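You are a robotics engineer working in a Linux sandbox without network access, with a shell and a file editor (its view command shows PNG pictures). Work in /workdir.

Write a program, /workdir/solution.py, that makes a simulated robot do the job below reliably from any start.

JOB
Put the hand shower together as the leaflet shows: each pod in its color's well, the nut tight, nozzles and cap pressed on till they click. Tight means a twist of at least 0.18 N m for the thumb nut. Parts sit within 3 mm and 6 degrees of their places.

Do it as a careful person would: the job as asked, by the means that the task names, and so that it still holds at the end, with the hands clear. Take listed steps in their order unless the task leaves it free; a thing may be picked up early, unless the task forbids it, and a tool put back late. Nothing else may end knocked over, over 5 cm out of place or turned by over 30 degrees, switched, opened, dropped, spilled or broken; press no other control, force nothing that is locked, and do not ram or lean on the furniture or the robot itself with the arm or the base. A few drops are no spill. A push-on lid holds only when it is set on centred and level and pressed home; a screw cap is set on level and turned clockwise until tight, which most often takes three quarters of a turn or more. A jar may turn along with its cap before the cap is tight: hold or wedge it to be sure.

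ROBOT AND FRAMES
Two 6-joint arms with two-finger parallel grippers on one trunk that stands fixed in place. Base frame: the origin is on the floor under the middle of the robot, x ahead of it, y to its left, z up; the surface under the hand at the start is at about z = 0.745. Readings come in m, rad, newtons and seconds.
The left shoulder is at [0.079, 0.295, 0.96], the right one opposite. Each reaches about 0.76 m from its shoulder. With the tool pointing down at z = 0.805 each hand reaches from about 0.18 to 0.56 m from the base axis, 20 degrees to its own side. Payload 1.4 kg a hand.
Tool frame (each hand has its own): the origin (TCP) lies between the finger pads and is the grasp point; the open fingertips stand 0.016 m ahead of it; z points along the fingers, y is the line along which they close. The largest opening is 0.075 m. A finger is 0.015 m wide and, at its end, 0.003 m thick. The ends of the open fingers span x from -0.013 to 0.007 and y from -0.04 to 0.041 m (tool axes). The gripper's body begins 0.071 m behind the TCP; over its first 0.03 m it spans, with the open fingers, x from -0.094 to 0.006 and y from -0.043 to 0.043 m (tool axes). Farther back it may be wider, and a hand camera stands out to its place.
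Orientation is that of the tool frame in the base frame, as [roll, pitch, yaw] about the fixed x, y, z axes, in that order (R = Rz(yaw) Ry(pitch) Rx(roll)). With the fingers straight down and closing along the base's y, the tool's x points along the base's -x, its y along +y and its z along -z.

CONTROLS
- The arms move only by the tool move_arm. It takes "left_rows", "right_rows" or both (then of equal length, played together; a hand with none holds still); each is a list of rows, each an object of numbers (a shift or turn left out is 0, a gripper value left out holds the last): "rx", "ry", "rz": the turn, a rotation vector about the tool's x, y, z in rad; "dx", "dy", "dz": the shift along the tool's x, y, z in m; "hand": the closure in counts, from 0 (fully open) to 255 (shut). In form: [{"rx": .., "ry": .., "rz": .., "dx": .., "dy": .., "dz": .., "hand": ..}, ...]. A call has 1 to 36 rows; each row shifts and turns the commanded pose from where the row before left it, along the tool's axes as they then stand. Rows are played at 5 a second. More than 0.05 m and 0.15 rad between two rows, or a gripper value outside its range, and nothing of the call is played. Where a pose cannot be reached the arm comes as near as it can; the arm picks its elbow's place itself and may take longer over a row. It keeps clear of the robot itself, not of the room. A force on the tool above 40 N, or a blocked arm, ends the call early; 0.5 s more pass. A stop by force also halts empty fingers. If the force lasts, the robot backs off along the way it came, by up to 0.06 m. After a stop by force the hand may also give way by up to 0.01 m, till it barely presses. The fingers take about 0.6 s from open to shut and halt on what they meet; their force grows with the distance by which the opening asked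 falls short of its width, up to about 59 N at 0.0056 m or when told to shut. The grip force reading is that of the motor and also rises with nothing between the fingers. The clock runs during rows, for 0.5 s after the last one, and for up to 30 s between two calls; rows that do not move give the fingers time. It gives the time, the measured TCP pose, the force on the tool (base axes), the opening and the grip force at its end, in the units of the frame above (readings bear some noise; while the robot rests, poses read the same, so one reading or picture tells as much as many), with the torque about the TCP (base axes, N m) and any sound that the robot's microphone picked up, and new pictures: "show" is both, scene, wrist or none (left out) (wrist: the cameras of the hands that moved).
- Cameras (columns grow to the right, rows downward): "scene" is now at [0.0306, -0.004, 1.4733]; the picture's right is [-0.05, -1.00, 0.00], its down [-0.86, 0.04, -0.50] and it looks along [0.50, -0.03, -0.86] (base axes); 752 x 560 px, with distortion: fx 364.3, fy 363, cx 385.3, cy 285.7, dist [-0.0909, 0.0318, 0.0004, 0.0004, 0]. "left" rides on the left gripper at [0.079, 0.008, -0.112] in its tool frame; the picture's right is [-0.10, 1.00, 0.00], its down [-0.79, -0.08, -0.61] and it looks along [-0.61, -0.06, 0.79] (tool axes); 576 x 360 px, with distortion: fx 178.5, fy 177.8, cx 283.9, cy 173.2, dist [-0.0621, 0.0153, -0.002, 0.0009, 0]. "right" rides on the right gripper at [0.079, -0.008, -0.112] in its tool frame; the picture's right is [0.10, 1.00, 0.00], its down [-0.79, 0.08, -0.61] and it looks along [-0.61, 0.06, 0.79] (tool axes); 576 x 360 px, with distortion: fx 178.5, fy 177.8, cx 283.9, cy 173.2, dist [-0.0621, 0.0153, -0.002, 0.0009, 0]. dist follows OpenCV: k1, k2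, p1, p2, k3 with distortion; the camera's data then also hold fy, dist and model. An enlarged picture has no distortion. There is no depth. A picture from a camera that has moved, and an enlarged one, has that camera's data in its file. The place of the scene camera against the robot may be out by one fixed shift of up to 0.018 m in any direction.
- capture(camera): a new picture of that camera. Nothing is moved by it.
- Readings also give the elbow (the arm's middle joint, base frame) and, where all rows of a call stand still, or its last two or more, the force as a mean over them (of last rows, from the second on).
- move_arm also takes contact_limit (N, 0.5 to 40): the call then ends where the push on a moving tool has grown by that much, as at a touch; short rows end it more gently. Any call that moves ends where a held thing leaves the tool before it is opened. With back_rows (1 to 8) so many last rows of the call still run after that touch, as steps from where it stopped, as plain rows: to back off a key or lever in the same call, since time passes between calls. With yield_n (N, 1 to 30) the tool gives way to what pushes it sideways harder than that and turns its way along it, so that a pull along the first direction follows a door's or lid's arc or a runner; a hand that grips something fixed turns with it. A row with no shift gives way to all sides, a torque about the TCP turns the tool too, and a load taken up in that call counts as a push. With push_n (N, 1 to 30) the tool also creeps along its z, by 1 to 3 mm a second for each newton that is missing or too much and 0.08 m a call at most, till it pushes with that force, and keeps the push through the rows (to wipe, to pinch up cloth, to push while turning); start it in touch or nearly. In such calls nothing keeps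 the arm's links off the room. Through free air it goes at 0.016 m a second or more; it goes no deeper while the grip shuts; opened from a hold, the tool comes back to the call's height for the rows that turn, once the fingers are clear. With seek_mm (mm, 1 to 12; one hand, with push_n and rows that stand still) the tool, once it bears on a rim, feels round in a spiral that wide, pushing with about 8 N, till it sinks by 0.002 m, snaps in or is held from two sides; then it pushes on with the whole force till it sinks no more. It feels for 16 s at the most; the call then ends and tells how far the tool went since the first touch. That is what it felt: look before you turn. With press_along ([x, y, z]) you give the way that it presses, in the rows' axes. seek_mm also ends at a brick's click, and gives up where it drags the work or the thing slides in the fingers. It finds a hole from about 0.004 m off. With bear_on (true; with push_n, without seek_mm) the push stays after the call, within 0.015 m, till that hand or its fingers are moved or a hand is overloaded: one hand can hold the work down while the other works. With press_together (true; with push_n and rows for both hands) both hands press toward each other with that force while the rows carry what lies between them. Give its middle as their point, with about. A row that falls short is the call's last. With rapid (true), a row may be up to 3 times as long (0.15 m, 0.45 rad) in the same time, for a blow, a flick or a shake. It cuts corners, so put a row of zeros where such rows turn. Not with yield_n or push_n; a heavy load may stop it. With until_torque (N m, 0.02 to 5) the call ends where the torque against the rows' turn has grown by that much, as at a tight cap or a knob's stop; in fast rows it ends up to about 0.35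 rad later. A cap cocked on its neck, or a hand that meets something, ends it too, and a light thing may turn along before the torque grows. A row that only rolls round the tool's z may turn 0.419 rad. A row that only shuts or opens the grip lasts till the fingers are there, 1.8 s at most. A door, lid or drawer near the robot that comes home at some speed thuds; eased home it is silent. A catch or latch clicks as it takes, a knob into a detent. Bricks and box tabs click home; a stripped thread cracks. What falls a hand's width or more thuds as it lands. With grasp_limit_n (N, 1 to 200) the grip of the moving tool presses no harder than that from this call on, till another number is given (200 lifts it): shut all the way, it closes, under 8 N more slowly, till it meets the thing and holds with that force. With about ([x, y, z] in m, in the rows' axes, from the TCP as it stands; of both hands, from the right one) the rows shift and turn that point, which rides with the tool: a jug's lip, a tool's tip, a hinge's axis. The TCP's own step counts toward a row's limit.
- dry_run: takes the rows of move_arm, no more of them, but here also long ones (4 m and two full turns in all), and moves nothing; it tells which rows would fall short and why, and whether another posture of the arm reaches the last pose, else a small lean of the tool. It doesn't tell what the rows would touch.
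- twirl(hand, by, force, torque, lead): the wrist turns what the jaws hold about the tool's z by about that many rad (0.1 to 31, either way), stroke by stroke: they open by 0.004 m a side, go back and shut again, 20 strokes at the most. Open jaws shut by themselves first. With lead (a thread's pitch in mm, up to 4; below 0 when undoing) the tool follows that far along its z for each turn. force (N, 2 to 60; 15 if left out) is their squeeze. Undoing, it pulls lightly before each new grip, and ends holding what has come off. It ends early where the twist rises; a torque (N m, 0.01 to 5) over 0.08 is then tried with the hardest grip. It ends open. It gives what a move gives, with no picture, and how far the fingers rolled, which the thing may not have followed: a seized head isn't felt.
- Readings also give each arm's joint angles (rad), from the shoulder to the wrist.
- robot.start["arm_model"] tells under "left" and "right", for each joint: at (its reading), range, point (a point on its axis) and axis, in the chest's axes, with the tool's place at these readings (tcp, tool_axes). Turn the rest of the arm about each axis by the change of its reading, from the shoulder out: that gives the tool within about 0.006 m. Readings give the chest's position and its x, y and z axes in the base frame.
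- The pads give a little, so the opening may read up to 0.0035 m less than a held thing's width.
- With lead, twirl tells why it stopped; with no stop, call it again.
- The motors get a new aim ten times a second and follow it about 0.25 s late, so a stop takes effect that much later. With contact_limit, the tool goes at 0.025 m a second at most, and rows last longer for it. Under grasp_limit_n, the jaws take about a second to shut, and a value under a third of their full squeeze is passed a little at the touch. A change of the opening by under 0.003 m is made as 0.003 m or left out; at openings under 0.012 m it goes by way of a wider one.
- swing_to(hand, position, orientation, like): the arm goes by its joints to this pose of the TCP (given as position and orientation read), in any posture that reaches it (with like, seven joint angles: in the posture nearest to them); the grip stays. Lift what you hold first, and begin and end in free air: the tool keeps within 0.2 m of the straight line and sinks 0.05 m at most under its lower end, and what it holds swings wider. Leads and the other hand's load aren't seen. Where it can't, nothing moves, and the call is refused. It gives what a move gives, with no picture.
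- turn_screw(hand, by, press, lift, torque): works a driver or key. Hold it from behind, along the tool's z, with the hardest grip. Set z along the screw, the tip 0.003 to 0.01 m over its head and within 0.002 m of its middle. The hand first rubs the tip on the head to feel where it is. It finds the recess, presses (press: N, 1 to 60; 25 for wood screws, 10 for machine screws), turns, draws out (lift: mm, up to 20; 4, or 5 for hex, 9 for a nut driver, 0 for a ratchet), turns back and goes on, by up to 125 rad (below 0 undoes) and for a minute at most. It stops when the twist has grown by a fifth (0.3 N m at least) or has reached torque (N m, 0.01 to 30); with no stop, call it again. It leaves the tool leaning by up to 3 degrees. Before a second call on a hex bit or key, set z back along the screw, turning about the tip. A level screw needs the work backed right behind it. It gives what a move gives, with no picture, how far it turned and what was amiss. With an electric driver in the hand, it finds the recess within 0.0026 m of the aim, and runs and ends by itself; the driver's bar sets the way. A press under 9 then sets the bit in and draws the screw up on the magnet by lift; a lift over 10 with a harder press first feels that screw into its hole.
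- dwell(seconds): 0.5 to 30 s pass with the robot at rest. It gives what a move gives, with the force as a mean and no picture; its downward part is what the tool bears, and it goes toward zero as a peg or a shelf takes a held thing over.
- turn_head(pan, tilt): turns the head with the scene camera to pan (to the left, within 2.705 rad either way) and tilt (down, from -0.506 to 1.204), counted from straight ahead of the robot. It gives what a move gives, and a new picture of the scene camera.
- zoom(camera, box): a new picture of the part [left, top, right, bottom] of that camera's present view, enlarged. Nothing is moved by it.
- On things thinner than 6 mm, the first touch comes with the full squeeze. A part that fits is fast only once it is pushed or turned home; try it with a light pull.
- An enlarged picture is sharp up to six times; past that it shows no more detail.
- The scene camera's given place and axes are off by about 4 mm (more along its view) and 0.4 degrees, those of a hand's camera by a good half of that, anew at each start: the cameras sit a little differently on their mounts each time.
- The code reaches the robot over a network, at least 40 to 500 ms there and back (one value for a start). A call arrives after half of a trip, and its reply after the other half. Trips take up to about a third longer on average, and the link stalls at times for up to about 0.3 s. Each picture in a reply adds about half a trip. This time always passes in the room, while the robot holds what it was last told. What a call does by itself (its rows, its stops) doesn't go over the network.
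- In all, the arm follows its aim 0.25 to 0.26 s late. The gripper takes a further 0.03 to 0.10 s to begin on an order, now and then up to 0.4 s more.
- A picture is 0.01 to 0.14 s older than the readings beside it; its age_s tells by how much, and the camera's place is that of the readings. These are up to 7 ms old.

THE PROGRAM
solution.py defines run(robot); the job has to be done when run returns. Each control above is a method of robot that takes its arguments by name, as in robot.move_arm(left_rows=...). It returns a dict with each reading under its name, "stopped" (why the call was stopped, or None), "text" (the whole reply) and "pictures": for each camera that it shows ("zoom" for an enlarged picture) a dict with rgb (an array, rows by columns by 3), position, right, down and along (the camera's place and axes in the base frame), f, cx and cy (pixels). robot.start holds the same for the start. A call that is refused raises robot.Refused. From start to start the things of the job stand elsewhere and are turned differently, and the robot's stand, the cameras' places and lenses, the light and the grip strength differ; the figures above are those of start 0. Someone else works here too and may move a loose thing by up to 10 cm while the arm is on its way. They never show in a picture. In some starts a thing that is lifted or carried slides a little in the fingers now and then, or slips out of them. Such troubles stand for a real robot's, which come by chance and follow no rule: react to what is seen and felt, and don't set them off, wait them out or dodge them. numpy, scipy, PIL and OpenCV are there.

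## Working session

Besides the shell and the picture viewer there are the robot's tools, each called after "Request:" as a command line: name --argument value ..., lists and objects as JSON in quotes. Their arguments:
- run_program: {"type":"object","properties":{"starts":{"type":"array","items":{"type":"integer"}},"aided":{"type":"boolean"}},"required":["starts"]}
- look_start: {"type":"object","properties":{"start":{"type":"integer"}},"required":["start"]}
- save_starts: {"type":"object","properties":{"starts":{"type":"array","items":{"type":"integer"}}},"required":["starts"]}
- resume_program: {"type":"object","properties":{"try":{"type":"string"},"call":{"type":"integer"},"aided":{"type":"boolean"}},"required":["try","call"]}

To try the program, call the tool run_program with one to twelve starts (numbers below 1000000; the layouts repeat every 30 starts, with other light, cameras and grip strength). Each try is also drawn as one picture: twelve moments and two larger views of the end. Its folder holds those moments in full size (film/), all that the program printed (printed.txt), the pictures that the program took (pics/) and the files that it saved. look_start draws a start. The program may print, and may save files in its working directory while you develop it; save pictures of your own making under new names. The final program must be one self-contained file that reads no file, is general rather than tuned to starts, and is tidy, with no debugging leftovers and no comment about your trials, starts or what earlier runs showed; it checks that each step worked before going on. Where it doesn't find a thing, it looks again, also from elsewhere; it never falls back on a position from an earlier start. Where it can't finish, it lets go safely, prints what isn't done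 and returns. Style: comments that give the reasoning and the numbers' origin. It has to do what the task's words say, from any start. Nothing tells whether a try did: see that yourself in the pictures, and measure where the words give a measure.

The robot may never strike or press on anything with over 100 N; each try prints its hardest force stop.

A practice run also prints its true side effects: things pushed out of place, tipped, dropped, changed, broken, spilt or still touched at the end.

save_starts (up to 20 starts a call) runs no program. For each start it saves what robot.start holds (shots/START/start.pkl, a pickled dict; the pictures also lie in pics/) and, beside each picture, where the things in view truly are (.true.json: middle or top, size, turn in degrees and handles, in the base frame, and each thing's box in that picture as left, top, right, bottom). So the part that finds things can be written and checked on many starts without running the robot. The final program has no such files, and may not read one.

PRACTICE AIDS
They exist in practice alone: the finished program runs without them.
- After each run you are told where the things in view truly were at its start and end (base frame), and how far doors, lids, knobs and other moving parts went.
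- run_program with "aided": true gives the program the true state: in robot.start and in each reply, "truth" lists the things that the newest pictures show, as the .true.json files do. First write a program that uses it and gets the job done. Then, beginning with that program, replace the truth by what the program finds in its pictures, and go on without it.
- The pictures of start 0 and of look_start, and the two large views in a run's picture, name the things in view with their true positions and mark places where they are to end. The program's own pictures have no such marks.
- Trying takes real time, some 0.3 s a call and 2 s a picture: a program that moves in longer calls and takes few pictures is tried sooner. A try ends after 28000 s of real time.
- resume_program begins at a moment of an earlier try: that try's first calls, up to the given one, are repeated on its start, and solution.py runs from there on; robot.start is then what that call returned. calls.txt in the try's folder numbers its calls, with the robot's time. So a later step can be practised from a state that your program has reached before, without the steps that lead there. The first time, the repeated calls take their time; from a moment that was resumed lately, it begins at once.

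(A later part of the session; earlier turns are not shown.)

```bash
cd /workdir && cat parts/60_table.py parts/70_plan.py parts/80_job.py
```

```text
# ---------------------------------------------------------------- what stands on the table

class Table:
    """The parts, the things that are none of our business, and the free room between them."""

    def __init__(self):
        self.body = None
        self.loose = []
        self.others = np.zeros((0, 5))
        self.inland = None       # map of the distance to the table's edge

    def tubes(self, without=()):
        """Everything in the way as upright tubes: x, y, inner and outer radius, top (m)."""
        return np.vstack([self.others] + [part.tubes() for part in (self.body, *self.loose)
                                          if part and part not in without])

    def clearance(self, poses, skin, without=()):
        """For each tool pose, the least distance between the skin's points and anything standing."""
        tubes = self.tubes(without)
        extent = np.linalg.norm(skin, axis=1).max() + 0.04
        gaps = []
        for pose in np.reshape(poses, (-1, 4, 4)):
            near = tubes[np.linalg.norm(tubes[:, :2] - pose[:2, 3], axis=1) < extent + tubes[:, 3]]
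            points = apply(pose, skin)[:, None]
            radius = np.linalg.norm(points[..., :2] - near[:, :2], axis=2)
            aside = np.maximum(radius - near[:, 3], near[:, 2] - radius)
            gaps.append(np.maximum(aside, points[..., 2] - near[:, 4]).min(initial=0.04))
        return np.array(gaps)

    def margin(self, points):
        """How far points (x, y) are from the table's edge."""
        cells = ((Overview.FAR_LEFT - points) / MM).astype(int)
        return self.inland[tuple(cells.clip(0, np.array(self.inland.shape) - 1).T)]


# ---------------------------------------------------------------- choosing how to grip and go

def around(part_pose, kind, margin):
    """Points round a part, for framing it in a picture."""
    reach = kind.radius * MM + margin
    return apply(part_pose, [(*reach * ray(angle), z) for angle in np.arange(8) * np.pi / 4
                             for z in (0, kind.height * MM)])


class Planner:
    """Chooses hands, grips, paths and places by reach and clearance."""
    TILTS = np.array([0, 8, 16, 24, 32, 40, 46, 50]) * DEG
    STEEPEST = 17 * DEG      # a part held more aslant than this is not fitted but gripped anew
    GAPE = 7 * MM            # between each pad and a part as the fingers go down round it
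    RELEASE = 3.5 * MM       # and as they leave it
    OVER = 16 * MM           # height at which a hand or a held part arrives over its target

    def __init__(self, table, hands):
        self.table, self.hands = table, hands

    def cost(self, hand, poses, high, skin, without, spare=1.0):
        """Cost of working at tool poses that are approached from `high`; inf where it cannot be."""
        out = poses[:, :3, 3] - (*hand.hub, 0)
        out *= (1, 1, 0) / np.linalg.norm(out[:, :2], axis=1, keepdims=True)
        # The pose has to stay in reach when the camera has corrected it by a centimetre.
        q, room = hand.chain.solve(hand.asked(shifted([poses, high], spare * 12 * MM * out)))
        room = room.reshape(2, -1).min(0)
        cost = np.full(len(poses), np.inf)
        for i in np.flatnonzero(room > spare * 0.08):
            gap = self.table.clearance([poses[i], (poses[i] + high[i]) / 2], skin, without).min()
            over_table = apply(poses[i], skin[skin[:, 2] < 0])[:, 2].min() - TABLE
            if gap > 1.5 * MM and over_table > 8 * MM:
                cost[i] = 0.3 * abs(q[i, 5]) + 0.25 * max(0, 10 - gap / MM) + 2 * max(0, 0.3 - room[i])
        return cost

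    def grasp(self, part, yaw, tilt, side):
        """The tool's pose round a standing part; the fingers lean toward `yaw` by `tilt`."""
        kind = part.kind
        axes = turn(UP * yaw) @ turn((0, -tilt, 0)) @ DOWN
        # Leaning dips the corner of the fingertips, which lies 5.5 mm off their middle.
        tip = np.r_[part.xy, TABLE + max(kind.tip, 2.5 + 5.5 * np.sin(tilt)) * MM]
        return frame(tip + axes @ ((0, side * kind.offset * MM, 0) - Hand.TIP), axes)

    def approach(self, kind):
        """How far the fingers come down from where they first see a part."""
        return (max(kind.height, 26) - kind.tip) * MM + self.OVER

    def grasps(self, hand, part):
        """Ways for a hand to take a part, cheapest first: (cost, yaw, tilt, side)."""
        kind = part.kind
        yaws = bearing(part.xy - hand.hub) + np.arange(-105, 106, 15) * DEG
        if kind is SHOWER:
            # With the pads along the handle its weight cannot swivel the post between them.
            yaws = part.yaw + np.array([-90, 90]) * DEG
        ways = list(itertools.product(yaws, self.TILTS, (1, -1) if kind.offset else (1,)))
        poses = np.array([self.grasp(part, *way) for way in ways])
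        skin = Fingers(kind.width * MM + 2 * self.GAPE).skin(hand.mount)
        costs = self.cost(hand, poses, backed(poses, self.approach(kind)), skin, (part,))
        costs += [way[1] / DEG / 8 for way in ways]
        return [(costs[i], *ways[i]) for i in np.argsort(costs) if np.isfinite(costs[i])]

    def setting(self, hand, part, grip, target, spare=1.0):
        """The cheapest way to set a held part on a target: cost and the part's yaw."""
        yaws = target.yaws
        poses = np.array([standing(target.xy, yaw, target.height) @ inverse(grip) for yaw in yaws])
        skin = Fingers(part.kind.width * MM + 2 * self.RELEASE).skin(hand.mount)
        high = shifted(poses, UP * (target.over - target.height))
        costs = self.cost(hand, poses, high, skin, (part,), spare)
        return costs.min(), yaws[costs.argmin()]

    def transfer(self, part, target, steepest=np.pi, hands=None):
        """The cheapest (hand, way of gripping) that takes a part to a target, or None."""
        options = [(cost, hand, way) for hand in hands or self.hands
                   for cost, *way in self.grasps(hand, part) if way[1] <= steepest]
        best, choice = np.inf, None
        for cost, hand, way in sorted(options, key=lambda option: option[0]):
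            if cost < best:
                grip = inverse(self.grasp(part, *way)) @ part.pose
                cost += self.setting(hand, part, grip, target)[0]
                if cost < best:
                    best, choice = cost, (hand, way)
        return choice

    def route(self, hand, goal):
        """A path to a true pose: the lowest one that passes well over everything."""
        skin = hand.skin(max(hand.width, 30 * MM))
        without = (hand.held,)
        ends = np.array([hand.true, goal])
        wanted = min(20 * MM, self.table.clearance(ends, skin, without).min() - 2 * MM)
        last = hand.reach(hand.asked(goal))[0]
        best, path = -np.inf, None
        for rise in (0, 0.025, 0.05, 0.08, 0.12, 0.17):
            stops = [hand.q]
            for end in ends:
                # High up the reach is shorter, so a raised pose may have to be drawn in.
                lift = max(0, ends[:, 2, 3].min() + rise - end[2, 3])
                inward = np.r_[ray(bearing(hand.hub - end[:2, 3])), 0]
                q, room = hand.chain.solve(hand.asked([shifted(end, UP * lift + inward * pull)
                                                       for pull in np.arange(0, 0.2, 0.02)]))
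                if lift > 0 and room.max() > 0.03:
                    stops.append(q[np.argmax(room > 0.03)])
            legs = list(zip(stops, stops[1:] + [last]))
            fine = np.vstack([hand.between(*leg, pace=0.3) for leg in legs])
            poses = [hand.truly(pose, hand.error) for pose in hand.chain.forward(fine)[0]]
            lowest = min(apply(pose, skin)[:, 2].min() for pose in poses) - TABLE
            gap = min(lowest + 10 * MM, self.table.clearance(poses, skin, without).min())
            if gap > best:
                best, path = gap, np.vstack([hand.between(*leg) for leg in legs])
            if gap >= wanted:
                break
        return path


@dataclass
class Target:
    """Where a part is to be set: the heights of its foot there and on arrival, its possible yaws."""
    xy: np.ndarray
    height: float
    over: float
    yaws: np.ndarray


# ---------------------------------------------------------------- looking round and moving parts

ROUND = np.arange(24) * 15 * DEG     # the yaws tried for a part whose yaw is free


class Handler:
    """Finds, takes and sets down parts; one hand works at a time while the other waits aside."""

    def __init__(self, robot):
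        self.robot = robot
        self.hands = [Hand(robot, side) for side in ('left', 'right')]
        self.table = Table()
        self.planner = Planner(self.table, self.hands)
        self.out = list(self.hands)      # hands that are over the table
        self.todo = list(ORDER)
        self.seats = []
        self.well_colours = None

    def travel(self, hand, goal):
        self.park(but=hand)
        self.out = [hand]
        hand.follow(self.planner.route(hand, goal))

    def park(self, but=None):
        """Take hands aside, out of each other's way and of the scene camera's view."""
        for hand in [hand for hand in self.out if hand is not but]:
            outward = np.sign(hand.hub[1])
            rest = frame((*hand.hub + (0.07, outward * 0.2), TABLE + 0.235),
                         turn(UP * outward * 50 * DEG) @ DOWN)
            hand.follow(self.planner.route(hand, rest), settle=False)
            self.out.remove(hand)

    def overview(self, camera, lens, correction=np.eye(4)):
        """The table from a camera's present place, from tiles that are enlarged three times."""
        area = np.linspace(Overview.NEAR_RIGHT, Overview.FAR_LEFT, 5).T
        marks = [(x, y, TABLE) for x, y in itertools.product(*area)]
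        pixels = lens.project(apply(inverse(lens.pose), marks)).clip(0, lens.size)
        size = lens.size / 3
        corners = [np.linspace(low, high - step, int(np.ceil((high - low) / step - 1e-6)))
                   for low, high, step in zip(pixels.min(0), pixels.max(0), size)]
        boxes = [np.r_[corner, corner + size].tolist() for corner in itertools.product(*corners)]
        return Overview([self.robot.zoom(camera=camera, box=box)['pictures']['zoom'] for box in boxes],
                        correction)

    def survey(self):
        """Look the table over until the body and the part that is next have been found."""
        table = self.table

        def has_next():
            return not self.todo or any(part.kind is self.todo[0] for part in table.loose)

        self.park()
        for pan in (0.0, 0.35, -0.35):
            reply = self.robot.turn_head(pan=pan, tilt=0.95)
            view = self.overview('scene', Lens(reply['pictures']['scene']))
            found = view.find(self.todo, assembled(self.seats))
            table.body = next((part for part in found if part.kind is SHOWER), None)
            table.loose = [part for part in found if part is not table.body]
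            if pan == 0:
                table.inland, table.others = view.ground(found)
            if table.body:
                self.well_colours = self.well_colours or view.well_colours(table.body)
                if has_next():
                    return
        if not table.body:
            raise Trouble('the body is not to be seen')
        # The hands' cameras see behind the things that hide a part from the head.
        for hand, aside in itertools.product(self.hands, (0.06, 0.3)):
            self.travel(hand, frame((0.36, np.sign(hand.hub[1]) * aside, TABLE + 0.2), DOWN))
            lens = Lens(self.robot.capture(camera=hand.side)['pictures'][hand.side])
            view = self.overview(hand.side, lens, hand.true @ hand.mount @ inverse(lens.pose))
            for part in view.find(self.todo, table.body.shape):
                if part.kind is self.todo[0] and norm(part.xy - table.body.xy) > 0.06:
                    part.doubt = 12 * MM
                    return table.loose.append(part)
        raise Trouble(f'the {self.todo[0].name} is not to be seen')

    def sight(self, hand, part, doubt):
        """Measure a standing part with a hand's camera; gives the picture."""
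        part.doubt = max(part.doubt, doubt)
        margin = 3 * np.sqrt(part.doubt ** 2 + hand.doubt[0, 0]) + 8 * MM
        picture = hand.look(around(part.pose, part.kind, margin))
        if not hand.measure(picture, part):
            raise Trouble(f'the {part.kind.name} is not where it was')
        return picture

    def check_hold(self, hand):
        kind = hand.held.kind
        if not hand.spans(kind):
            raise Trouble(f'the {kind.name} is not in the fingers')
        picture = hand.look(around(hand.carried, kind, 5 * MM))
        if not (hand.feel(picture, 1.5 * MM) or hand.feel(picture, 5 * MM)):
            raise Trouble(f'the {kind.name} has shifted in the fingers')

    def approach(self, hand, part, way):
        """Bring the open fingers above a part and measure it."""
        planner = self.planner
        self.travel(hand, backed(planner.grasp(part, *way), planner.approach(part.kind)))
        if not hand.calibrated:
            hand.calibrate()
        hand.open(part.kind.width * MM + 2 * planner.GAPE)
        self.sight(hand, part, 5 * MM)

    def take(self, hand, part, way):
        kind, planner = part.kind, self.planner
        self.approach(hand, part, way)
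        if kind is SHOWER:
            way = (way[0] + wrap(part.yaw + np.pi / 2 - way[0], np.pi), *way[1:])
        goal, miss = planner.grasp(part, *way), np.zeros(3)
        for back in (planner.approach(kind) - 8 * MM, 12 * MM, 12 * MM, 12 * MM):
            # A short correction would drown in the joints' friction, so the hand comes down anew.
            hand.move(backed(goal, back), shifted(goal, 0.6 * miss))
            self.sight(hand, part, 2.5 * MM)
            goal = planner.grasp(part, *way)
            miss = goal[:3, 3] - hand.true[:3, 3]
            askew = norm(turn_vector(goal[:3, :3] @ hand.true[:3, :3].T))
            if norm(miss[:2]) < 4 * MM and abs(miss[2]) < 1.6 * MM and askew < 1.5 * DEG:
                break
        if norm(miss[:2]) > 1.5 * MM:
            hand.inch(miss[:2], Hand.TIP)
        hand.shut()
        hand.held, hand.grip = part, inverse(hand.true) @ part.pose
        hand.grip[1, 3] = -way[2] * kind.offset * MM
        hand.lift(45 * MM)
        self.check_hold(hand)

    def over(self, hand, target):
        """Carry the held part to above a target; gives the yaw that it is to have there."""
        for spare in (1, 0.2):
            cost, yaw = self.planner.setting(hand, hand.held, hand.grip, target, spare)
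            if np.isfinite(cost):
                self.travel(hand, standing(target.xy, yaw, target.over) @ inverse(hand.grip))
                self.check_hold(hand)
                return yaw
        raise Trouble(f'the {hand.held.kind.name} cannot be set down as it is held')

    def let_go(self, hand):
        hand.relax()
        hand.open(hand.width + 2 * self.planner.RELEASE + 2 * MM)
        hand.held = None

    def put(self, hand, target):
        """Set the held part down on the table."""
        part = hand.held
        yaw = self.over(hand, target)
        hand.move(standing(target.xy, yaw, 8 * MM) @ inverse(hand.grip), step=10 * MM, settle=False)
        hand.move(standing(target.xy, yaw, -5 * MM) @ inverse(hand.grip), step=3 * MM, settle=False, rest=1)
        part.xy, part.yaw = hand.carried[:2, 3], bearing(hand.carried[:2, 0])
        self.let_go(hand)
        hand.lift(self.planner.approach(part.kind))
        self.sight(hand, part, 4 * MM)

    def free_spots(self, part, keep_off=()):
        """Targets on free table where an upright hand can take a part again, best first."""
        table = self.table
        spots = np.mgrid[0.2:0.56:0.015, -0.5:0.5:0.015].reshape(2, -1).T
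        tubes = np.vstack([table.tubes(without=(part,)), *keep_off])
        gap = np.linalg.norm(spots[:, None] - tubes[:, :2], axis=2) - tubes[:, 3]
        gap = (gap - 25 * MM * (tubes[:, 4] > TABLE + 0.05)).min(1)
        gap = np.minimum(gap, table.margin(spots) + 10 * MM) - part.kind.radius * MM
        # From there a hand that also reaches the body should be able to take it.
        away = np.min([np.abs(np.linalg.norm(spots - hand.hub, axis=1) - 0.36)
                       + 2 * max(0, norm(table.body.xy - hand.hub) - 0.47) * (not keep_off)
                       for hand in self.hands], axis=0)
        cost = (np.maximum(0, 0.045 - gap) * 10 + np.maximum(0, away - 0.07) * 5
                + np.linalg.norm(spots - part.xy, axis=1))
        cost[gap < 18 * MM] = np.inf
        for _ in range(12):
            if np.isfinite(cost.min()):
                spot = spots[cost.argmin()]
                yield Target(spot, 0, 45 * MM, ROUND)
                cost[np.linalg.norm(spots - spot, axis=1) < 0.04] = np.inf

    def shift(self, part, targets):
        """Move a part to the first of these targets that a hand can take it to; tells if one could."""
        for target in targets:
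            choice = self.planner.transfer(part, target)
            if choice:
                self.take(choice[0], part, choice[1])
                self.put(choice[0], target)
                return True
        return False

    def ferry(self, part, keep_off=()):
        if not self.shift(part, self.free_spots(part, keep_off)):
            raise Trouble(f'there is no way to move the {part.kind.name}')

    def withdraw(self):
        """After trouble: get the hands clear, and put back what one of them still holds."""
        for hand in self.out:
            part = hand.held
            if not part or hand.width < 4 * MM:
                self.let_go(hand)
            low = apply(hand.true, hand.skin(hand.width))[:, 2].min() - TABLE
            if low < 0.1:
                # Higher than the finished shower, whatever the hand was in or beside.
                hand.lift(0.105 - low)
            if hand.held:
                yaws = np.array([part.yaw]) if part.kind is SHOWER else ROUND
                for target in (Target(part.xy, 0, 55 * MM, yaws), *self.free_spots(part)):
                    if np.isfinite(self.planner.setting(hand, part, hand.grip, target, 0.2)[0]):
                        return self.put(hand, target)
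                raise Trouble(f'there is no place for the {part.kind.name}')
```

```bash
cd /workdir && cat parts/90_steps.py; cat dev/trace.py
```

```text
# ---------------------------------------------------------------- the leaflet's steps

class Job(Handler):
    SWEEP = 100 * DEG    # the wrist rolls this far either way; its limit is 118 degrees
    NUT_TURNS = 6.5      # from resting on the rod to the seat, at 1 mm a turn
    TIGHT = 0.29         # N m: the 0.18 asked for, and three times the reading's noise on top

    def work(self):
        self.persist(self.survey)
        self.persist(self.place_body)
        while self.todo:
            self.persist(self.assemble)
            if self.seats[-1].kind is THUMB:
                self.persist(self.tighten)
        self.park()

    def persist(self, step):
        """Do a step; after trouble clear the hands, look again and try anew."""
        for attempt in range(6):
            try:
                if attempt:
                    self.withdraw()
                    self.survey()
                return step()
            except (Trouble, self.robot.Refused) as trouble:
                print(f'Trouble: {trouble}.')
        raise Hopeless

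    # -- step 1: the body goes where upright hands can work on it

    def work_places(self):
        """Places for the body, best first, each with the parts that are in the way there."""
        table, body = self.table, self.table.body
        loose = np.array([(*part.xy, part.kind.radius * MM) for part in table.loose])
        found = []
        for x, y, twist in np.mgrid[0.28:0.52:0.01, -0.15:0.151:0.015, -24:25:8].reshape(3, -1).T:
            there = Part(SHOWER, (x, y), body.yaw + twist * DEG)
            # An upright hand reaches 0.48 m from its arm's hub.
            near, far = sorted(norm(there.xy - hand.hub) for hand in self.hands)
            spine = there.xy + np.outer(np.arange(0, 0.21, 0.02), ray(there.yaw))
            radius = np.where(np.arange(len(spine)) == 0, 62 * MM, 13 * MM)
            if near > 0.445 or (table.margin(spine) < radius).any():
                continue
            other_gaps, gaps = ((np.linalg.norm(spine[:, None] - things[:, :2], axis=2)
                                 - radius[:, None] - things[:, 2]).min(0)
                                for things in (table.others[:, [0, 1, 3]], loose))
            if other_gaps.min(initial=1) < 0.04:
                continue
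            cost = (40 * max(0, near - 0.42) + 25 * max(0, far - 0.44) + 40 * max(0, far - 0.48)
                    + np.where(gaps < 0.016, 1.2, 20 * np.maximum(0, 0.03 - gaps)).sum()
                    + abs(twist) / 100 + 0.5 * norm(there.xy - body.xy))
            found.append((cost, there, [part for part, gap in zip(table.loose, gaps) if gap < 0.016]))
        return [place[1:] for place in sorted(found, key=lambda place: place[0])]

    def place_body(self):
        body = self.table.body
        if not any(hand.calibrated for hand in self.hands):
            # The body cannot be mistaken for a neighbour, so the scene camera's error is found on it.
            ways = [(cost, hand, way) for hand in self.hands for cost, *way in self.planner.grasps(hand, body)]
            if not ways:
                raise Trouble('the body is out of reach')
            _, first, way = min(ways, key=lambda option: option[0])
            self.approach(first, body, way)
            for hand in set(self.hands) - {first}:
                hand.error[:2], hand.doubt[:2, :2] = first.error[:2], np.eye(2) * (7 * MM) ** 2
        for there, in_the_way in self.work_places()[:40]:
            target = Target(there.xy, 0, 55 * MM, np.array([there.yaw]))
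            if norm(there.xy - body.xy) < 15 * MM and not in_the_way:
                return
            for part in in_the_way:
                self.ferry(part, [there.tubes()])
            if self.shift(body, [target]):
                return
        raise Trouble('there is no place for the body')

    # -- steps 2 to 9: a part goes into its seat

    def free_seats(self, kind):
        places = [np.zeros(2)]
        if kind in PODS:
            places = [WELLS[self.well_colours.index(kind)]]
        if kind is SPRAY:
            twist = next(seat.twist for seat in self.seats if seat.kind is FRONT)
            places = [hole for hole in HOLES @ turn(UP * twist)[:2, :2].T
                      if all(norm(hole - seat.xy) > 10 for seat in self.seats if seat.kind is SPRAY)]
        return [Seat(kind, place, kind.seat) for place in places]

    def target(self, seat):
        body = self.table.body
        yaws = body.yaw + np.arange(4) * np.pi / 2 if seat.kind is FRONT else ROUND
        top = body.shape.tubes[:, 5].max() * MM
        return Target(seat.pose(body)[:2, 3], seat.height * MM, top + 12 * MM, yaws)

    def fetch(self, kind):
        """Take a part in such a way that it can be fitted; gives the hand and the seat."""
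        parts = sorted((part for part in self.table.loose if part.kind is kind),
                       key=lambda part: norm(part.xy - self.table.body.xy))
        if not parts:
            raise Trouble(f'the {kind.name} has not been seen')
        for _ in range(2):
            for seat in self.free_seats(kind):
                choice = self.planner.transfer(parts[0], self.target(seat), self.planner.STEEPEST)
                if choice:
                    self.take(choice[0], parts[0], choice[1])
                    return choice[0], seat
            self.ferry(parts[0])
        raise Trouble(f'no hand can take the {kind.name} to the body')

    def peek(self, hand):
        """The face plate hides the body from the camera, so it is held aside for the look."""
        away = bearing(-hand.true[:2, 0])
        asides = [55 * MM * np.r_[ray(away + angle * DEG), 0] for angle in (0, 45, -45, 90, -90, 135, -135)]
        aside = next((aside for aside in asides if hand.can_reach(shifted(hand.true, 1.2 * aside)).all()),
                     asides[-1])
        # The hand arrives in the direction in which it will return, so that the backlash stays put.
        hand.move(shifted(hand.true, 1.2 * aside), shifted(hand.true, aside), step=12 * MM)

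    def gauge(self, hand, seat):
        """See the held part and the body in one picture: the way to its seat, and its height."""
        body, kind = self.table.body, seat.kind
        picture = hand.look(np.vstack([around(hand.carried, kind, 5 * MM),
                                       around(seat.pose(body), kind, 12 * MM)]))
        if not hand.feel(picture, 0.7 * MM):
            self.check_hold(hand)
        if kind is not FRONT and not hand.measure(picture, body):
            self.sight(hand, body, 6 * MM)
        return seat.pose(body)[:2, 3] - hand.carried[:2, 3], hand.carried[2, 3] - TABLE

    def align(self, hand, seat, level):
        """Hold the part just above `level`, so that a dip takes it into its seat; gives its height."""
        foot = hand.grip[:3, 3]

        def hover(rise=0.0):
            there = seat.pose(self.table.body, level + 6 * MM + rise)
            return shifted(there, (*-6 * MM * hand.drift(foot), 0)) @ inverse(hand.grip)

        hand.move(hover(8 * MM), hover(), step=6 * MM)
        for attempts_left in range(4, -1, -1):
            miss, height = self.gauge(hand, seat)
            miss -= (height - level) * hand.drift(foot)
            askew = turn_vector(hover()[:3, :3] @ hand.true[:3, :3].T)
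            askew[2] *= bool(seat.kind.symmetry)
            far_off = norm(miss) > 5 * MM or not 0 < height - level < 11 * MM or norm(askew) > 2 * DEG
            if not attempts_left or not far_off and norm(miss) < 0.9 * MM:
                return height
            if far_off:
                hand.move(hover(14 * MM), hover(), step=6 * MM)
            else:
                hand.inch(miss, foot)

    def lower(self, hand, seat, height):
        hand.move(seat.pose(self.table.body, height) @ inverse(hand.grip), step=3 * MM, settle=False, rest=2)

    def works_in(self, hand, seat, level):
        """Stir the part until it has sunk below `level`; tells whether it has."""
        for radius in (8 * MM, 12 * MM, 16 * MM, None):
            miss, height = self.gauge(hand, seat)
            if height < level or radius is None or norm(miss) > 6 * MM:
                return height < level
            hand.stir(miss, hand.grip[:3, 3], radius)

    def slides_home(self, hand, seat):
        """Lead a loosely fitting part past its narrow places and down; tells whether it went."""
        first, *later = ((seat.height + entry) * MM for entry in seat.kind.entries)
        hand.dip(self.align(hand, seat, first) - first + 6 * MM, hand.grip[:3, 3])
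        # Only the readings tell the face plate's height, and under load they are up to 3 mm low.
        sunk = 4 * MM if seat.kind is FRONT else 1.2 * MM
        if not self.works_in(hand, seat, first - sunk):
            return False
        for level in later:
            self.lower(hand, seat, level - 8 * MM)
            if not self.works_in(hand, seat, level - sunk):
                return False
        if seat.kind is THUMB:
            seat.height += self.NUT_TURNS
        self.lower(hand, seat, (seat.height - 4) * MM)
        return self.works_in(hand, seat, (seat.height + 3) * MM)

    def clicks_home(self, hand, seat):
        """Set a nozzle or the cap on and press until it clicks; tells whether it did."""
        level = (seat.height + seat.kind.entries[0]) * MM
        hand.clicked = False
        hand.dip(self.align(hand, seat, level) - level + 5 * MM, hand.grip[:3, 3])
        miss, _ = self.gauge(hand, seat)
        if norm(miss) > 1.5 * MM:
            hand.stir(miss, hand.grip[:3, 3], 6 * MM)
        # They click at 10 to 14 N; the wrist buckles above 25 N.
        for force in (8, 14, 19, 23):
            if not hand.clicked:
                hand.press(force)
                self.gauge(hand, seat)  # DEV
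        return hand.clicked

    def rise_of(self, hand, seat):
        """Look at a part that has been let go: how far it is above its seat (inf if it is not there)."""
        body = self.table.body
        rest = assembled(other for other in self.seats if other is not seat)
        body.shape = rest + seat.kind.shape.moved(*seat.xy, seat.height, seat.twist)
        try:
            offset = hand.inspect(self.sight(hand, body, 3 * MM), body, seat, rest)
            if offset is not None and seat.kind.symmetry:
                seat.twist += offset[1]
        finally:
            body.shape = assembled(self.seats)
        return np.inf if offset is None else offset[0]

    def assemble(self):
        kind, body = self.todo[0], self.table.body
        hand, seat = self.fetch(kind)
        part = hand.held
        seat.twist = self.over(hand, self.target(seat)) - body.yaw
        for _ in range(3):
            seat.height = kind.seat
            if kind is FRONT:
                hand.move(seat.pose(body, self.target(seat).over) @ inverse(hand.grip))
                self.peek(hand)
            self.sight(hand, body, 5 * MM)
            if self.clicks_home(hand, seat) if kind.clicks else self.slides_home(hand, seat):
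                self.let_go(hand)
                gripped_at = hand.true
                hand.lift(30 * MM)
                rise = self.rise_of(hand, seat)
                if rise < 2.5 * MM or kind.clicks or True:
                    self.seats.append(seat)
                    self.todo.pop(0)
                    self.table.loose.remove(part)
                    body.shape = assembled(self.seats)
                    return
                hand.move(gripped_at)
                hand.shut()
                hand.held = part
                self.check_hold(hand)
            hand.lift((kind.seat + kind.entries[0] + 12) * MM + TABLE - hand.carried[2, 3])
        raise Trouble(f'the {kind.name} does not go home')

    # -- step 7: the nut is turned home

    def tighten(self):
        """Screw the nut down stroke by stroke, regripping it, until the twist is enough."""
        body, nut = self.table.body, self.seats[-1]
        hand = min(self.hands, key=lambda hand: norm(body.xy - hand.hub))
        outward = bearing(body.xy - hand.hub)

        def tool(axis, roll, tip):
            axes = turn(UP * (outward + roll)) @ DOWN
            return frame(np.r_[axis, TABLE + tip] - axes @ Hand.TIP, axes)

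        def arc(axis, end, tips, step):
            """A path from the present roll to `end`, in rows of `step` (rad)."""
            start = wrap(bearing(-hand.true[:2, 0]) - outward)
            rows = np.linspace((start, tips[0]), (end, tips[1]), int(abs(end - start) / step) + 2)
            return hand.reach(hand.asked([tool(axis, *row) for row in rows[1:]]))

        self.travel(hand, tool(body.xy, self.SWEEP, (nut.height + 30) * MM))
        if not hand.calibrated:
            hand.calibrate()
        hand.open((THUMB.width + 18) * MM)
        self.sight(hand, body, 5 * MM)
        idle = []        # the twist that the wrist's own friction shows
        for _ in range(20):
            # The fingertips stay well above the face plate's hub, which is as wide as the nut.
            tip = (nut.height + 5) * MM
            hand.follow(np.vstack([
                arc(body.xy, self.SWEEP, (tip + 4 * MM, tip + 12 * MM), 0.14),
                hand.reach(hand.asked([tool(body.xy, self.SWEEP, tip + up * MM) for up in (8, 4, 1, 0)]))]))
            rise = self.rise_of(hand, nut)
            hand.shut()
            if not hand.spans(THUMB):
                raise Trouble('the thumb nut is not in the fingers')
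            # The pads have centred the hand on the nut; across them the picture tells where it is.
            *axis, tip = apply(hand.true, Hand.TIP) - UP * TABLE
            axis += hand.true[:2, 0] * (hand.true[:2, 0] @ (body.xy - axis))
            roll, twist, strained = self.SWEEP, 0.0, 0.0
            while roll > -self.SWEEP:
                # The twist rises over some 25 degrees, and then the body would turn along.
                step = (6 if twist > 0.08 else 25 if nut.height < THUMB.seat + 1.2 else 200) * DEG
                strained += step * (twist > 0.08)
                end = max(roll - step, -self.SWEEP)
                try:
                    # Pushing down holds the body on the table.
                    hand.follow(arc(axis, end, (tip, tip), 0.13 if step > 1 else 0.07), settle=False,
                                push=7 + 10 * strained, rest=1, until_torque=0.22)
                    twist = hand.twist - np.median(idle or [0.05])
                except Stopped:
                    end, twist = wrap(bearing(-hand.true[:2, 0]) - outward), 0.1
                if step > 1 and twist < 0.08:
                    idle.append(hand.twist)
                nut.height = max(THUMB.seat, nut.height - (roll - end) / (2 * np.pi))
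                roll = end
                say('  roll %.0f twist %.2f h %.1f' % (roll / DEG, twist, nut.height), handstate(hand))  # DEV
                if twist > self.TIGHT or strained > 50 * DEG:
                    break
            hand.relax()
            hand.open((THUMB.width + 18) * MM)
            if twist > self.TIGHT or (strained > 50 * DEG and twist > 0.22):
                hand.lift(25 * MM)
                nut.height = THUMB.seat
                self.rise_of(hand, self.seats[-2])
                if self.rise_of(hand, nut) < 2 * MM or True:
                    return
                break
            if strained > 50 * DEG:
                break
        raise Trouble('the thumb nut does not get tight')


def run(robot):
    job = Job(robot)
    try:
        job.work()
        print('The hand shower is assembled.')
    except Hopeless:
        with contextlib.suppress(Trouble, robot.Refused):
            job.withdraw()
        with contextlib.suppress(Trouble, robot.Refused):
            job.park()
        loose_nut = job.seats and job.seats[-1].kind is THUMB
        print('Not done:', ', '.join(['tightening the thumb nut'] * bool(loose_nut)
                                     + [kind.name for kind in job.todo]))
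import copy,pickle,os,time,functools,traceback
np.set_printoptions(precision=1,suppress=True,linewidth=200,floatmode='fixed')
_log=open('log.txt','w',buffering=1);_state=dict(calls=0,clock=0,pics=0,depth=0,truth=None)
os.makedirs('fit',exist_ok=True)
def say(*a): print('%3d %5.0f'%(_state['calls'],_state['clock']),' '*_state['depth'],*a,file=_log)
class Spy:
    def __init__(s,r): s._r=r;s.start=r.start;s.Refused=r.Refused
    def __getattr__(s,n):
        f=getattr(s._r,n)
        def g(**k):
            r=f(**k);_state['calls']+=1;_state['clock']=r.get('clock',_state['clock'])
            if r.get('truth'): _state['truth']=r['truth']
            if r.get('pictures'): _state['pics']+=1
            if r.get('stopped'): say('STOPPED',r['stopped'])
            if r.get('sound') or r.get('sounds'): say('SOUND',r.get('sound'),r.get('sounds'))
            odd=[l for l in r['text'].splitlines() if not l.startswith(('left','right','clock','chest','head')) ] if n not in('zoom','capture') else []
            odd=[l for l in odd if not l.startswith('truth')]
            odd=[l for l in odd if not l.startswith(('stops so far','picture'))]
            if odd: say('TEXT',n,odd,[k for k in r if not k.startswith(('left','right','clock','chest','head'))])
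            return r
        return g
def short(v):
    if isinstance(v,Hand): return v.side
    if isinstance(v,Part): return '%s@%s'%(v.kind.name,v.xy*1e3)
    if isinstance(v,Kind): return v.name
    if isinstance(v,Seat): return v.kind.name
    if isinstance(v,Target): return 'T%s'%(v.xy*1e3)
    if isinstance(v,np.ndarray) and v.shape==(4,4): return str((v[:3,3]-[0,0,TABLE])*1e3)
    if isinstance(v,np.ndarray) and v.ndim==1 and len(v)<4 and abs(v).max()<1: return str(v*1e3)
    if isinstance(v,float): return '%.4g'%v
    if isinstance(v,(list,tuple)): return '('+','.join(short(x) for x in v[:4])+')'
    return str(v)[:40]
def traced(cls,names,after=None):
    for n in names.split():
        if not hasattr(cls,n): continue
        def mk(f,n):
            @functools.wraps(f)
            def g(self,*a,**k):
                if not after: say(n,*map(short,a))
                _state['depth']+=1
                try: r=f(self,*a,**k)
                except Exception as e:
                    _state['depth']-=1;say('!!',n,repr(e)[:150]);raise
                _state['depth']-=1
                if after: say(n,*after(self,a,r))
                return r
            return g
        setattr(cls,n,mk(getattr(cls,n),n))
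def handstate(h):
    r=h.reply;s='tcp%s'%((h.true[:3,3]-[0,0,TABLE])*1e3)
    if h.held: s+=' foot%s lean %.1f'%((h.carried[:3,3]-[0,0,TABLE])*1e3,lean(h.carried)/DEG)
    return s+' F%s Mz %.2f w %.1f'%(np.array(r.get(h.side+'_mean force',r[h.side+'_force'])),r[h.side+'_wrist_torque'][2],h.width*1e3)
_fit=Picture.fit
def fit(self,shape,pose_of,cov,hidden=None,blind=None,**k):
    m=_fit(self,shape,pose_of,cov,hidden,blind,**k);_state['match']=m
    if self.size[0]<1000:
        if not hasattr(self,'im'): self.im=np.clip(255*(self.rgb/255.)**0.7,0,255).astype(np.uint8);self.n=0;self.name='fit/%03d'%_state['calls'];self.rec=[]
        T=pose_of(m.x);P,D=shape.edges(inverse(T)[:3,3])
        if hidden is not None: P=P[~hidden(T,P)]
        col=[(0,255,0),(255,0,255),(255,255,0),(0,255,255)][self.n%4]
        for u in self.project(apply(T,P))[::2]: cv2.circle(self.im,tuple(int(round(a*16)) for a in u),10,col,-1,cv2.LINE_AA,4)
        cv2.putText(self.im,'%s q%.2f'%(self.name[4:],m.quality),(4,14+14*self.n),0,0.45,col,1,cv2.LINE_AA);self.n+=1
        cv2.imwrite(self.name+'.jpg',self.im[...,::-1],[cv2.IMWRITE_JPEG_QUALITY,92])
        self.rec.append(dict(T=T,x=m.x,cov=cov,q=m.quality,T0=pose_of(0*m.x),hand=_state.get('hand')))
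        pickle.dump(dict(pic=_state['pics'],f=self.focal,c=self.centre,rgb=self.rgb.astype(np.uint8),rec=self.rec,truth=_state['truth']),open(self.name+'.pkl','wb'))
    return m
Picture.fit=fit
_screens=Hand.screens
def screens(self,picture,with_held):
    _state['hand']=dict(side=self.side,width=self.width,mount=self.mount,grip=self.grip,held=self.held and self.held.kind.name,true=self.true,with_held=with_held)
    return _screens(self,picture,with_held)
Hand.screens=screens
def _view(s): cv2.imwrite('fit/view%03d.jpg'%_state['calls'],s.rgb[...,::-1].astype(np.uint8));return ''
def _m(): m=_state['match'];return 'q%.2f n%d'%(m.quality,m.count)
traced(Job,'survey approach take put ferry place_body assemble slides_home clicks_home peek tighten rake erect withdraw tamp')
traced(Hand,'inspect',lambda s,a,r:(a[2].kind.name,_m(),_state['match'].x*[1e3,1e3,1e3,1/DEG],'model h %.1f'%a[2].height))
traced(Overview,'find',lambda s,a,r:(_view(s),len(r),*map(short,r)))
traced(Job,'travel',lambda s,a,r:(a[0].side,'to',short(a[1]),handstate(a[0])))
traced(Hand,'move',lambda s,a,r:('to',short(a[-1]),handstate(s)))
traced(Hand,'inch',lambda s,a,r:(a[0]*1e3,handstate(s)))
traced(Hand,'shut press twist stir dip',lambda s,a,r:(*map(short,a),handstate(s)))
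traced(Job,'gauge',lambda s,a,r:(r[0]*1e3,'h %.1f'%(r[1]*1e3),handstate(a[0])))
traced(Hand,'calibrate',lambda s,a,r:(_m(),_state['match'].x*1e3))
traced(Hand,'measure',lambda s,a,r:(a[1].kind.name,_m(),'dx',_state['match'].x*[1e3,1e3,1/DEG,1e3,1e3,1e3,1/DEG,1/DEG],'at',a[1].xy*1e3,'%.1f'%(a[1].yaw/DEG),'err',s.error*[1e3,1e3,1e3,1/DEG,1/DEG]))
traced(Hand,'feel',lambda s,a,r:(_m(),'dx',_state['match'].x*np.repeat([1e3,1/DEG],3),'grip',s.grip[:3,3]*1e3))
_moves=[];_follow=Arm.follow
def follow(self,path,settle=True,**o):
    if 1: return _follow(self,path,settle,**o)
    d=dict(side=self.side,q0=self.q,aim0=self.aim,path=np.array(path),aims=self.leads(path),settle=settle,held=getattr(self,'held',None) and self.held.kind.name,call=_state['calls'])
    _follow(self,path,settle,**o);d.update(q=self.q,J=self.jacobian);_moves.append(d);pickle.dump(_moves,open('moves.pkl','wb'))
Arm.follow=follow
_KINDS=[SHOWER,*PODS,SPACER,PLATE,WHEEL,FRONT,THUMB,SPRAY,COVER]
def _enc(v,memo):
    if isinstance(v,Kind): return ('K',_KINDS.index(v))
    if isinstance(v,Hand) and memo.get('top'): return ('H',v.side)
    if isinstance(v,(Part,Shape,Table,Seat)):
        if id(v) in memo: return ('R',id(v))
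        memo[id(v)]=1;return ('O',type(v).__name__,id(v),{k:_enc(x,memo) for k,x in vars(v).items()})
    if isinstance(v,(list,tuple,set)): return ('L',type(v).__name__,[_enc(x,memo) for x in v])
    if isinstance(v,dict): return ('D',[(_enc(k,memo),_enc(x,memo)) for k,x in v.items()])
    return ('V',v)
def _dec(e,memo):
    t=e[0]
    if t=='K': return _KINDS[e[1]]
    if t=='H': return memo[e[1]]
    if t=='R': return memo[e[1]]
    if t=='O':
        o=object.__new__(globals()[e[1]]);memo[e[2]]=o;vars(o).update({k:_dec(x,memo) for k,x in e[3].items()});return o
    if t=='L': return dict(list=list,tuple=tuple,set=set)[e[1]](_dec(x,memo) for x in e[2])
    if t=='D': return {_dec(k,memo):_dec(x,memo) for k,x in e[1]}
    return e[1]
def checkpoint(job,tag=''):
    memo=dict(top=1);st={k:v for k,v in job.robot.start.items() if k!='pictures'}
    st['pictures']={c:{**p,'rgb':np.zeros((*p['rgb'].shape[:2],0))} for c,p in job.robot.start['pictures'].items()}
    job.table.inland=job.table.inland.astype(np.float16);d=dict(start=st,job={k:_enc(v,memo) for k,v in vars(job).items() if k not in('robot','hands','planner','scout')},
      hands=[{k:_enc(v,memo) for k,v in vars(h).items() if k not in('robot','reply','chain','lens')} for h in job.hands])
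    pickle.dump(d,open('ck_%d.pkl'%_state['calls'],'wb'));say('CHECKPOINT',tag)
def restore(robot,path):
    d=pickle.load(open(path,'rb'));spy=Spy(robot);spy.start=d['start'];job=Job(spy);memo={h.side:h for h in job.hands}
    for k,e in d['job'].items():
        v=_dec(e,memo)
        if k=='table': vars(job.table).update(vars(v))
        else: setattr(job,k,v)
    r=spy.dwell(seconds=0.5)
    for h,hd in zip(job.hands,d['hands']): vars(h).update({k:_dec(e,memo) for k,e in hd.items()});h.read(r)
    return job


_persist=Job.persist
def persist(self,step):
    _persist(self,step);checkpoint(self,step.__name__+' '+(self.seats[-1].kind.name if self.seats else ''))
Job.persist=persist
def print(*a,file=None):
    import builtins
    if file is None: say('PRINT',*a)
    builtins.print(*a,file=file)
_run=run
def run(robot):
    try: _run(Spy(robot))
    except Exception: say(traceback.format_exc()[-900:]);raise
```

```bash
cd /workdir && cat parts/35_overview.py; cat dev/mock.py; cat build.py; cat dev/show.py
```

```text
# ---------------------------------------------------------------- finding things on the table

class Overview(Picture):
    """Pictures taken from one place, redrawn as if the camera looked straight down.

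    A pixel is a millimetre of the table, and level circles are round wherever they lie.
    """
    NEAR_RIGHT, FAR_LEFT = np.array([0.15, -0.7]), np.array([0.95, 0.7])     # beyond all reach

    def __init__(self, shots, correction=np.eye(4)):
        lenses = [Lens(shot) for shot in shots]
        self.eye = (correction @ lenses[0].pose)[:3, 3]
        rows, columns = np.round((self.FAR_LEFT - self.NEAR_RIGHT) / MM).astype(int)
        ground = self.place(np.dstack(np.meshgrid(np.arange(columns), np.arange(rows))))
        ground = np.dstack([ground, np.full((rows, columns), TABLE)])
        rgb, cover = np.zeros((rows, columns, 3), np.float32), np.zeros((rows, columns, 1), np.float32)
        for shot, lens in zip(shots, lenses):
            pixels = lens.project(apply(inverse(correction @ lens.pose), ground)).astype(np.float32)
            weight = np.minimum(pixels, lens.size - 1 - pixels).min(2, keepdims=True).clip(0, 10)
            rgb += weight * cv2.remap(shot['rgb'], pixels, None, cv2.INTER_LINEAR)
            cover += weight
        cy, cx = (self.FAR_LEFT - self.eye[:2]) / MM
        super().__init__(dict(rgb=rgb / np.maximum(cover, 1e-6), position=self.eye, cx=cx, cy=cy,
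                              right=(0, -1, 0), down=(-1, 0, 0), along=(0, 0, -1),
                              f=(self.eye[2] - TABLE) / MM))

    def place(self, pixels, height=0.0):
        """The places (x, y) of what is seen at these pixels, if it is `height` above the table."""
        on_table = self.FAR_LEFT - np.asarray(pixels)[..., ::-1] * MM
        return on_table + (self.eye[:2] - on_table) * height / (self.eye[2] - TABLE)

    def rounds(self, radius, height, count):
        """The places where a level circle (mm) is likeliest to lie."""
        radius = radius / (1 - height * MM / (self.eye[2] - TABLE))
        x, y = np.meshgrid(*[np.arange(-int(radius) - 4, int(radius) + 5)] * 2)
        band = np.exp(-((np.hypot(x, y) - radius) / (1 + radius / 50)) ** 2)
        doubled = ray(2 * np.arctan2(y, x)) * band / band.sum()
        score = sum(cv2.filter2D(self.grain[..., i], -1, doubled[i]) for i in (0, 1))
        rows, columns = np.nonzero((score >= cv2.dilate(score, np.ones((15, 15)))) & (score > 0.15))
        best = np.argsort(-score[rows, columns])[:count]
        return self.place(np.c_[columns[best], rows[best]], height * MM)

    def best_yaw(self, part):
        """The yaw at which most of the picture's edges run along a part's."""
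        edges = part.shape.edges(UP)

        def agreement(yaw):
            pixels, normals = self.trace(inverse(self.pose) @ standing(part.xy, yaw), *edges)
            return self.nearest_edges(pixels, normals, 2)[1].sum()

        return max(np.arange(0, 360 / part.kind.symmetry, 2.5) * DEG, key=agreement)

    def candidates(self, kind, shape):
        """Parts of a kind that may be standing in the picture, each with how well it fits."""
        to_camera = inverse(self.pose)
        for xy in self.rounds(*shape.rim(), 6 if kind.radius > 20 else 40):
            part = Part(kind, xy, shape=shape)
            if kind is not SHOWER and not self.has_colour(to_camera @ part.pose, kind):
                continue
            if kind.symmetry:
                part.yaw = self.best_yaw(part)

            def pose_of(x, part=part):
                # The camera's height is not exact either: things seem nearer or farther than they are.
                farther = x[3] * (part.pose[:3, 3] - self.eye)
                return to_camera @ shifted(standing(part.xy + x[:2], part.yaw + x[2]), farther)

            match = self.fit(shape, pose_of, np.diag([1.5 * MM, 1.5 * MM, 2 * DEG, 0.012]) ** 2, starts=1)
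            part.xy, part.yaw = part.xy + match.x[:2], part.yaw + match.x[2]
            if match.quality > 0.36:
                yield match.quality, part

    def find(self, kinds, body_shape):
        """The body and parts of these kinds; of two that claim one place the better fit wins."""
        wanted, found = [SHOWER, *kinds], []
        claims = [claim for kind in dict.fromkeys(wanted)
                  for claim in self.candidates(kind, body_shape if kind is SHOWER else kind.shape)]
        # Large parts go first, because small circles are found on them too.
        for _, part in sorted(claims, key=lambda claim: (claim[1].kind.radius < 20, -claim[0])):
            if part.kind in wanted and all(norm(part.xy - other.xy) / MM > other.kind.radius + 4
                                           for other in found):
                wanted.remove(part.kind)
                found.append(part)
        return found

    def ground(self, parts):
        """A map of the distance to the table's edge, and tubes for the unknown things on it."""
        def disc(radius):
            return cv2.getStructuringElement(cv2.MORPH_ELLIPSE, (2 * radius + 1,) * 2)

        # Bare table is smooth: soft shadows and grain stay under 2 % from pixel to pixel.
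        sharp, soft = (cv2.GaussianBlur(self.rgb, (0, 0), blur) + 20 for blur in (1.2, 3))
        rough = (np.abs(sharp / soft - 1).max(2) > 0.02).astype(np.uint8)
        count, patch = cv2.connectedComponents(1 - cv2.dilate(rough, disc(3)))
        places = self.place(np.dstack(np.meshgrid(*map(np.arange, self.size))))
        ahead = (np.abs(places - (0.48, 0)) < (0.1, 0.3)).all(2)
        table = np.bincount(patch[ahead], minlength=count) > 3000
        table[0] = False
        bare = cv2.dilate(table[patch].astype(np.uint8), disc(6))
        top = cv2.fillConvexPoly(np.zeros_like(bare), cv2.convexHull(cv2.findNonZero(bare)), 1)
        unknown = top * (1 - bare)
        for part in parts:
            for x, y, _, radius, height in part.tubes():
                skin = [(*(x, y) + (radius + 12 * MM) * ray(angle), z)
                        for angle in np.arange(12) * np.pi / 6 for z in (TABLE, height)]
                outline = self.project(apply(inverse(self.pose), skin)).astype(np.int32)
                cv2.fillConvexPoly(unknown, cv2.convexHull(outline), 0)
        depth = cv2.distanceTransform(cv2.morphologyEx(unknown, cv2.MORPH_OPEN, disc(8)), cv2.DIST_L2, 5)
        # Their heights are not seen. They are taken to rise as steeply as the leaflet, to its height.
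        cells = np.s_[::16, ::16]
        inside = depth[cells] > 3
        tops = TABLE + np.minimum(0.04 + 2.5 * depth[cells][inside] * MM, 0.27)
        others = np.c_[places[cells][inside], np.tile((0, 10 * MM), (len(tops), 1)), tops]
        return cv2.distanceTransform(top, cv2.DIST_L2, 5) * MM, others

    def well_colours(self, body):
        """The kind of pod that belongs in each of the body's wells."""
        poses = [inverse(self.pose) @ body.pose @ frame((*well * MM, 0)) for well in WELLS]
        seen = np.log([self.tint(pose, (15.8, 16.4), WELL_TOP) for pose in poses])
        return min(itertools.permutations(PODS),
                   key=lambda pods: np.var(seen - np.log([pod.colour for pod in pods]), axis=0).sum())


import glob,pickle,sys,time,json,os,traceback
exec(''.join(open(f).read() for f in sorted(glob.glob('/workdir/parts/*.py'))))
np.set_printoptions(precision=0,suppress=True,linewidth=200)
say=lambda *a:None;handstate=lambda h:''
K={'body':SHOWER,'white':PODS[0],'black':PODS[1],'orange':PODS[2],'spacer':SPACER,'spreader':PLATE,'rotor':WHEEL,'face':FRONT,'nozzle':SPRAY,'nut':THUMB,'cap':COVER}
S={}
def send(self,aims,rest=0,hand=None,**o):
    for a in np.atleast_2d(aims):
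        q0=self.q;self.q=np.clip(self.q,a-self.PLAY[0],a-self.PLAY[1]);S['rows']+=1
        if 'until_torque' in o: S['turn']+=abs(self.q[5]-q0[5])
    S['rows']+=rest+4;self.aim=a.copy();(self.pose,),(self.jacobian,)=self.chain.forward(self.q)
    self.twist=0.05+max(0,S['turn']-41)*0.75
    if hand is not None:
        j=S['job'];self.width=0.075*(1-hand/255)
        if hand==255: self.width=min(j.table.loose+[j.table.body],key=lambda p:norm(p.xy-self.true[:2,3])-p.kind.offset*MM).kind.width*MM if not(j.seats and j.seats[-1].kind is THUMB and S['turn']<41.3 and norm(j.table.body.xy-self.true[:2,3])<.02) else .0266
Arm.send=send
Hand.look=lambda s,p:S.__setitem__('rows',S['rows']+4);Hand.measure=Hand.feel=lambda *a:True;Hand.inspect=lambda *a:np.zeros(2)
def calibrate(s): s.calibrated=True
Hand.calibrate=calibrate
def press(s,f): s.clicked=True
Hand.press=press
_follow=Arm.follow
Arm.follow=lambda s,p,settle=True,push=0,**o:_follow(s,p,settle,0,**o)
def survey(self):
    self.park()
    if self.table.body: return
    T=S['truth'];P=[]
    for t in T:
        for w,k in K.items():
            if w in t['name']:
                p=Part(k,t['centre'][:2],t['yaw']*DEG)
                if k is SHOWER: p.xy-=0.0745*ray(p.yaw);self.table.body=p
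                else: self.table.loose.append(p)
    self.well_colours=PODS
    f=f"/workdir/runs/019_start{S['n']+60}/survey.pkl"
    if os.path.exists(f):
        ov=Overview(pickle.load(open(f,'rb'))['tiles']);F=ov.find(ORDER,BODY);self.table.inland,self.table.others=ov.ground(F)
        self.table.others[:,:2]+=self.table.body.xy-[p for p in F if p.kind is SHOWER][0].xy
    else: self.table.inland=np.tile((0.95-np.arange(800)*MM-min(t['centre'][0] for t in T)+.04)[:,None],(1,1400))
Handler.survey=survey
_take=Handler.take
def take(self,hand,part,way):
    S['log']+=' %s:%s%d'%(part.kind.name[:3],hand.side[0],round(way[1]/DEG));_take(self,hand,part,way)
Handler.take=take
_init=Handler.__init__
def init(self,r): _init(self,r);S['job']=self
Handler.__init__=init
def print(*a): S['log']+=' ['+' '.join(map(str,a))+']'
for n in map(int,sys.argv[1:]):
    class R:
        start=pickle.load(open(f'/workdir/shots/{n}/start.pkl','rb'))
        class Refused(Exception): pass
    S.update(n=n,rows=0,turn=0,log='',truth=json.load(open(f'/workdir/shots/{n}/pics/000_scene.true.json'))['things']);t=time.time()
    try: run(R)
    except Exception: traceback.print_exc()
    sys.stdout.write('%d robot %.0fs cpu %.0fs body %s %s\n'%(n,S['rows']/5,time.time()-t,S['job'].table.body.xy*1e3,S['log']));sys.stdout.flush()
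import sys,glob,re
# usage: build.py [final] [extra files appended]
args=sys.argv[1:]; final='final' in args
src=''.join(open(f).read() for f in sorted(glob.glob('parts/*.py')))
if final: src=''.join(l for l in src.splitlines(True) if '# DEV' not in l)
for f in args:
    if f.endswith('.py'): src+='\n\n'+open(f).read()
open('solution.py','w').write(src)
compile(src,'solution.py','exec'); print(len(src.splitlines()),'lines')
import sys,pickle,numpy as np,cv2
# show.py out cols scale crop(x0,y0,x1,y1|-) pkl...
out,cols,sc,crop=sys.argv[1],int(sys.argv[2]),float(sys.argv[3]),sys.argv[4]
ims=[]
for f in sys.argv[5:]:
    im=pickle.load(open(f,'rb'))['rgb'] if f.endswith('pkl') else cv2.imread(f)[...,::-1]
    if crop!='-': x0,y0,x1,y1=map(int,crop.split(','));im=im[y0:y1,x0:x1]
    if not f.endswith('jpg'): im=np.clip(255*(im/255.)**0.7,0,255).astype(np.uint8)
    ims.append(cv2.resize(im,None,fx=sc,fy=sc,interpolation=cv2.INTER_CUBIC if sc>1 else cv2.INTER_AREA))
h=max(i.shape[0] for i in ims);w=max(i.shape[1] for i in ims);W=np.zeros((h*((len(ims)+cols-1)//cols),w*cols,3),np.uint8)
for k,i in enumerate(ims): W[h*(k//cols):,w*(k%cols):][:i.shape[0],:i.shape[1]]=i
cv2.imwrite(out,W[...,::-1])
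```

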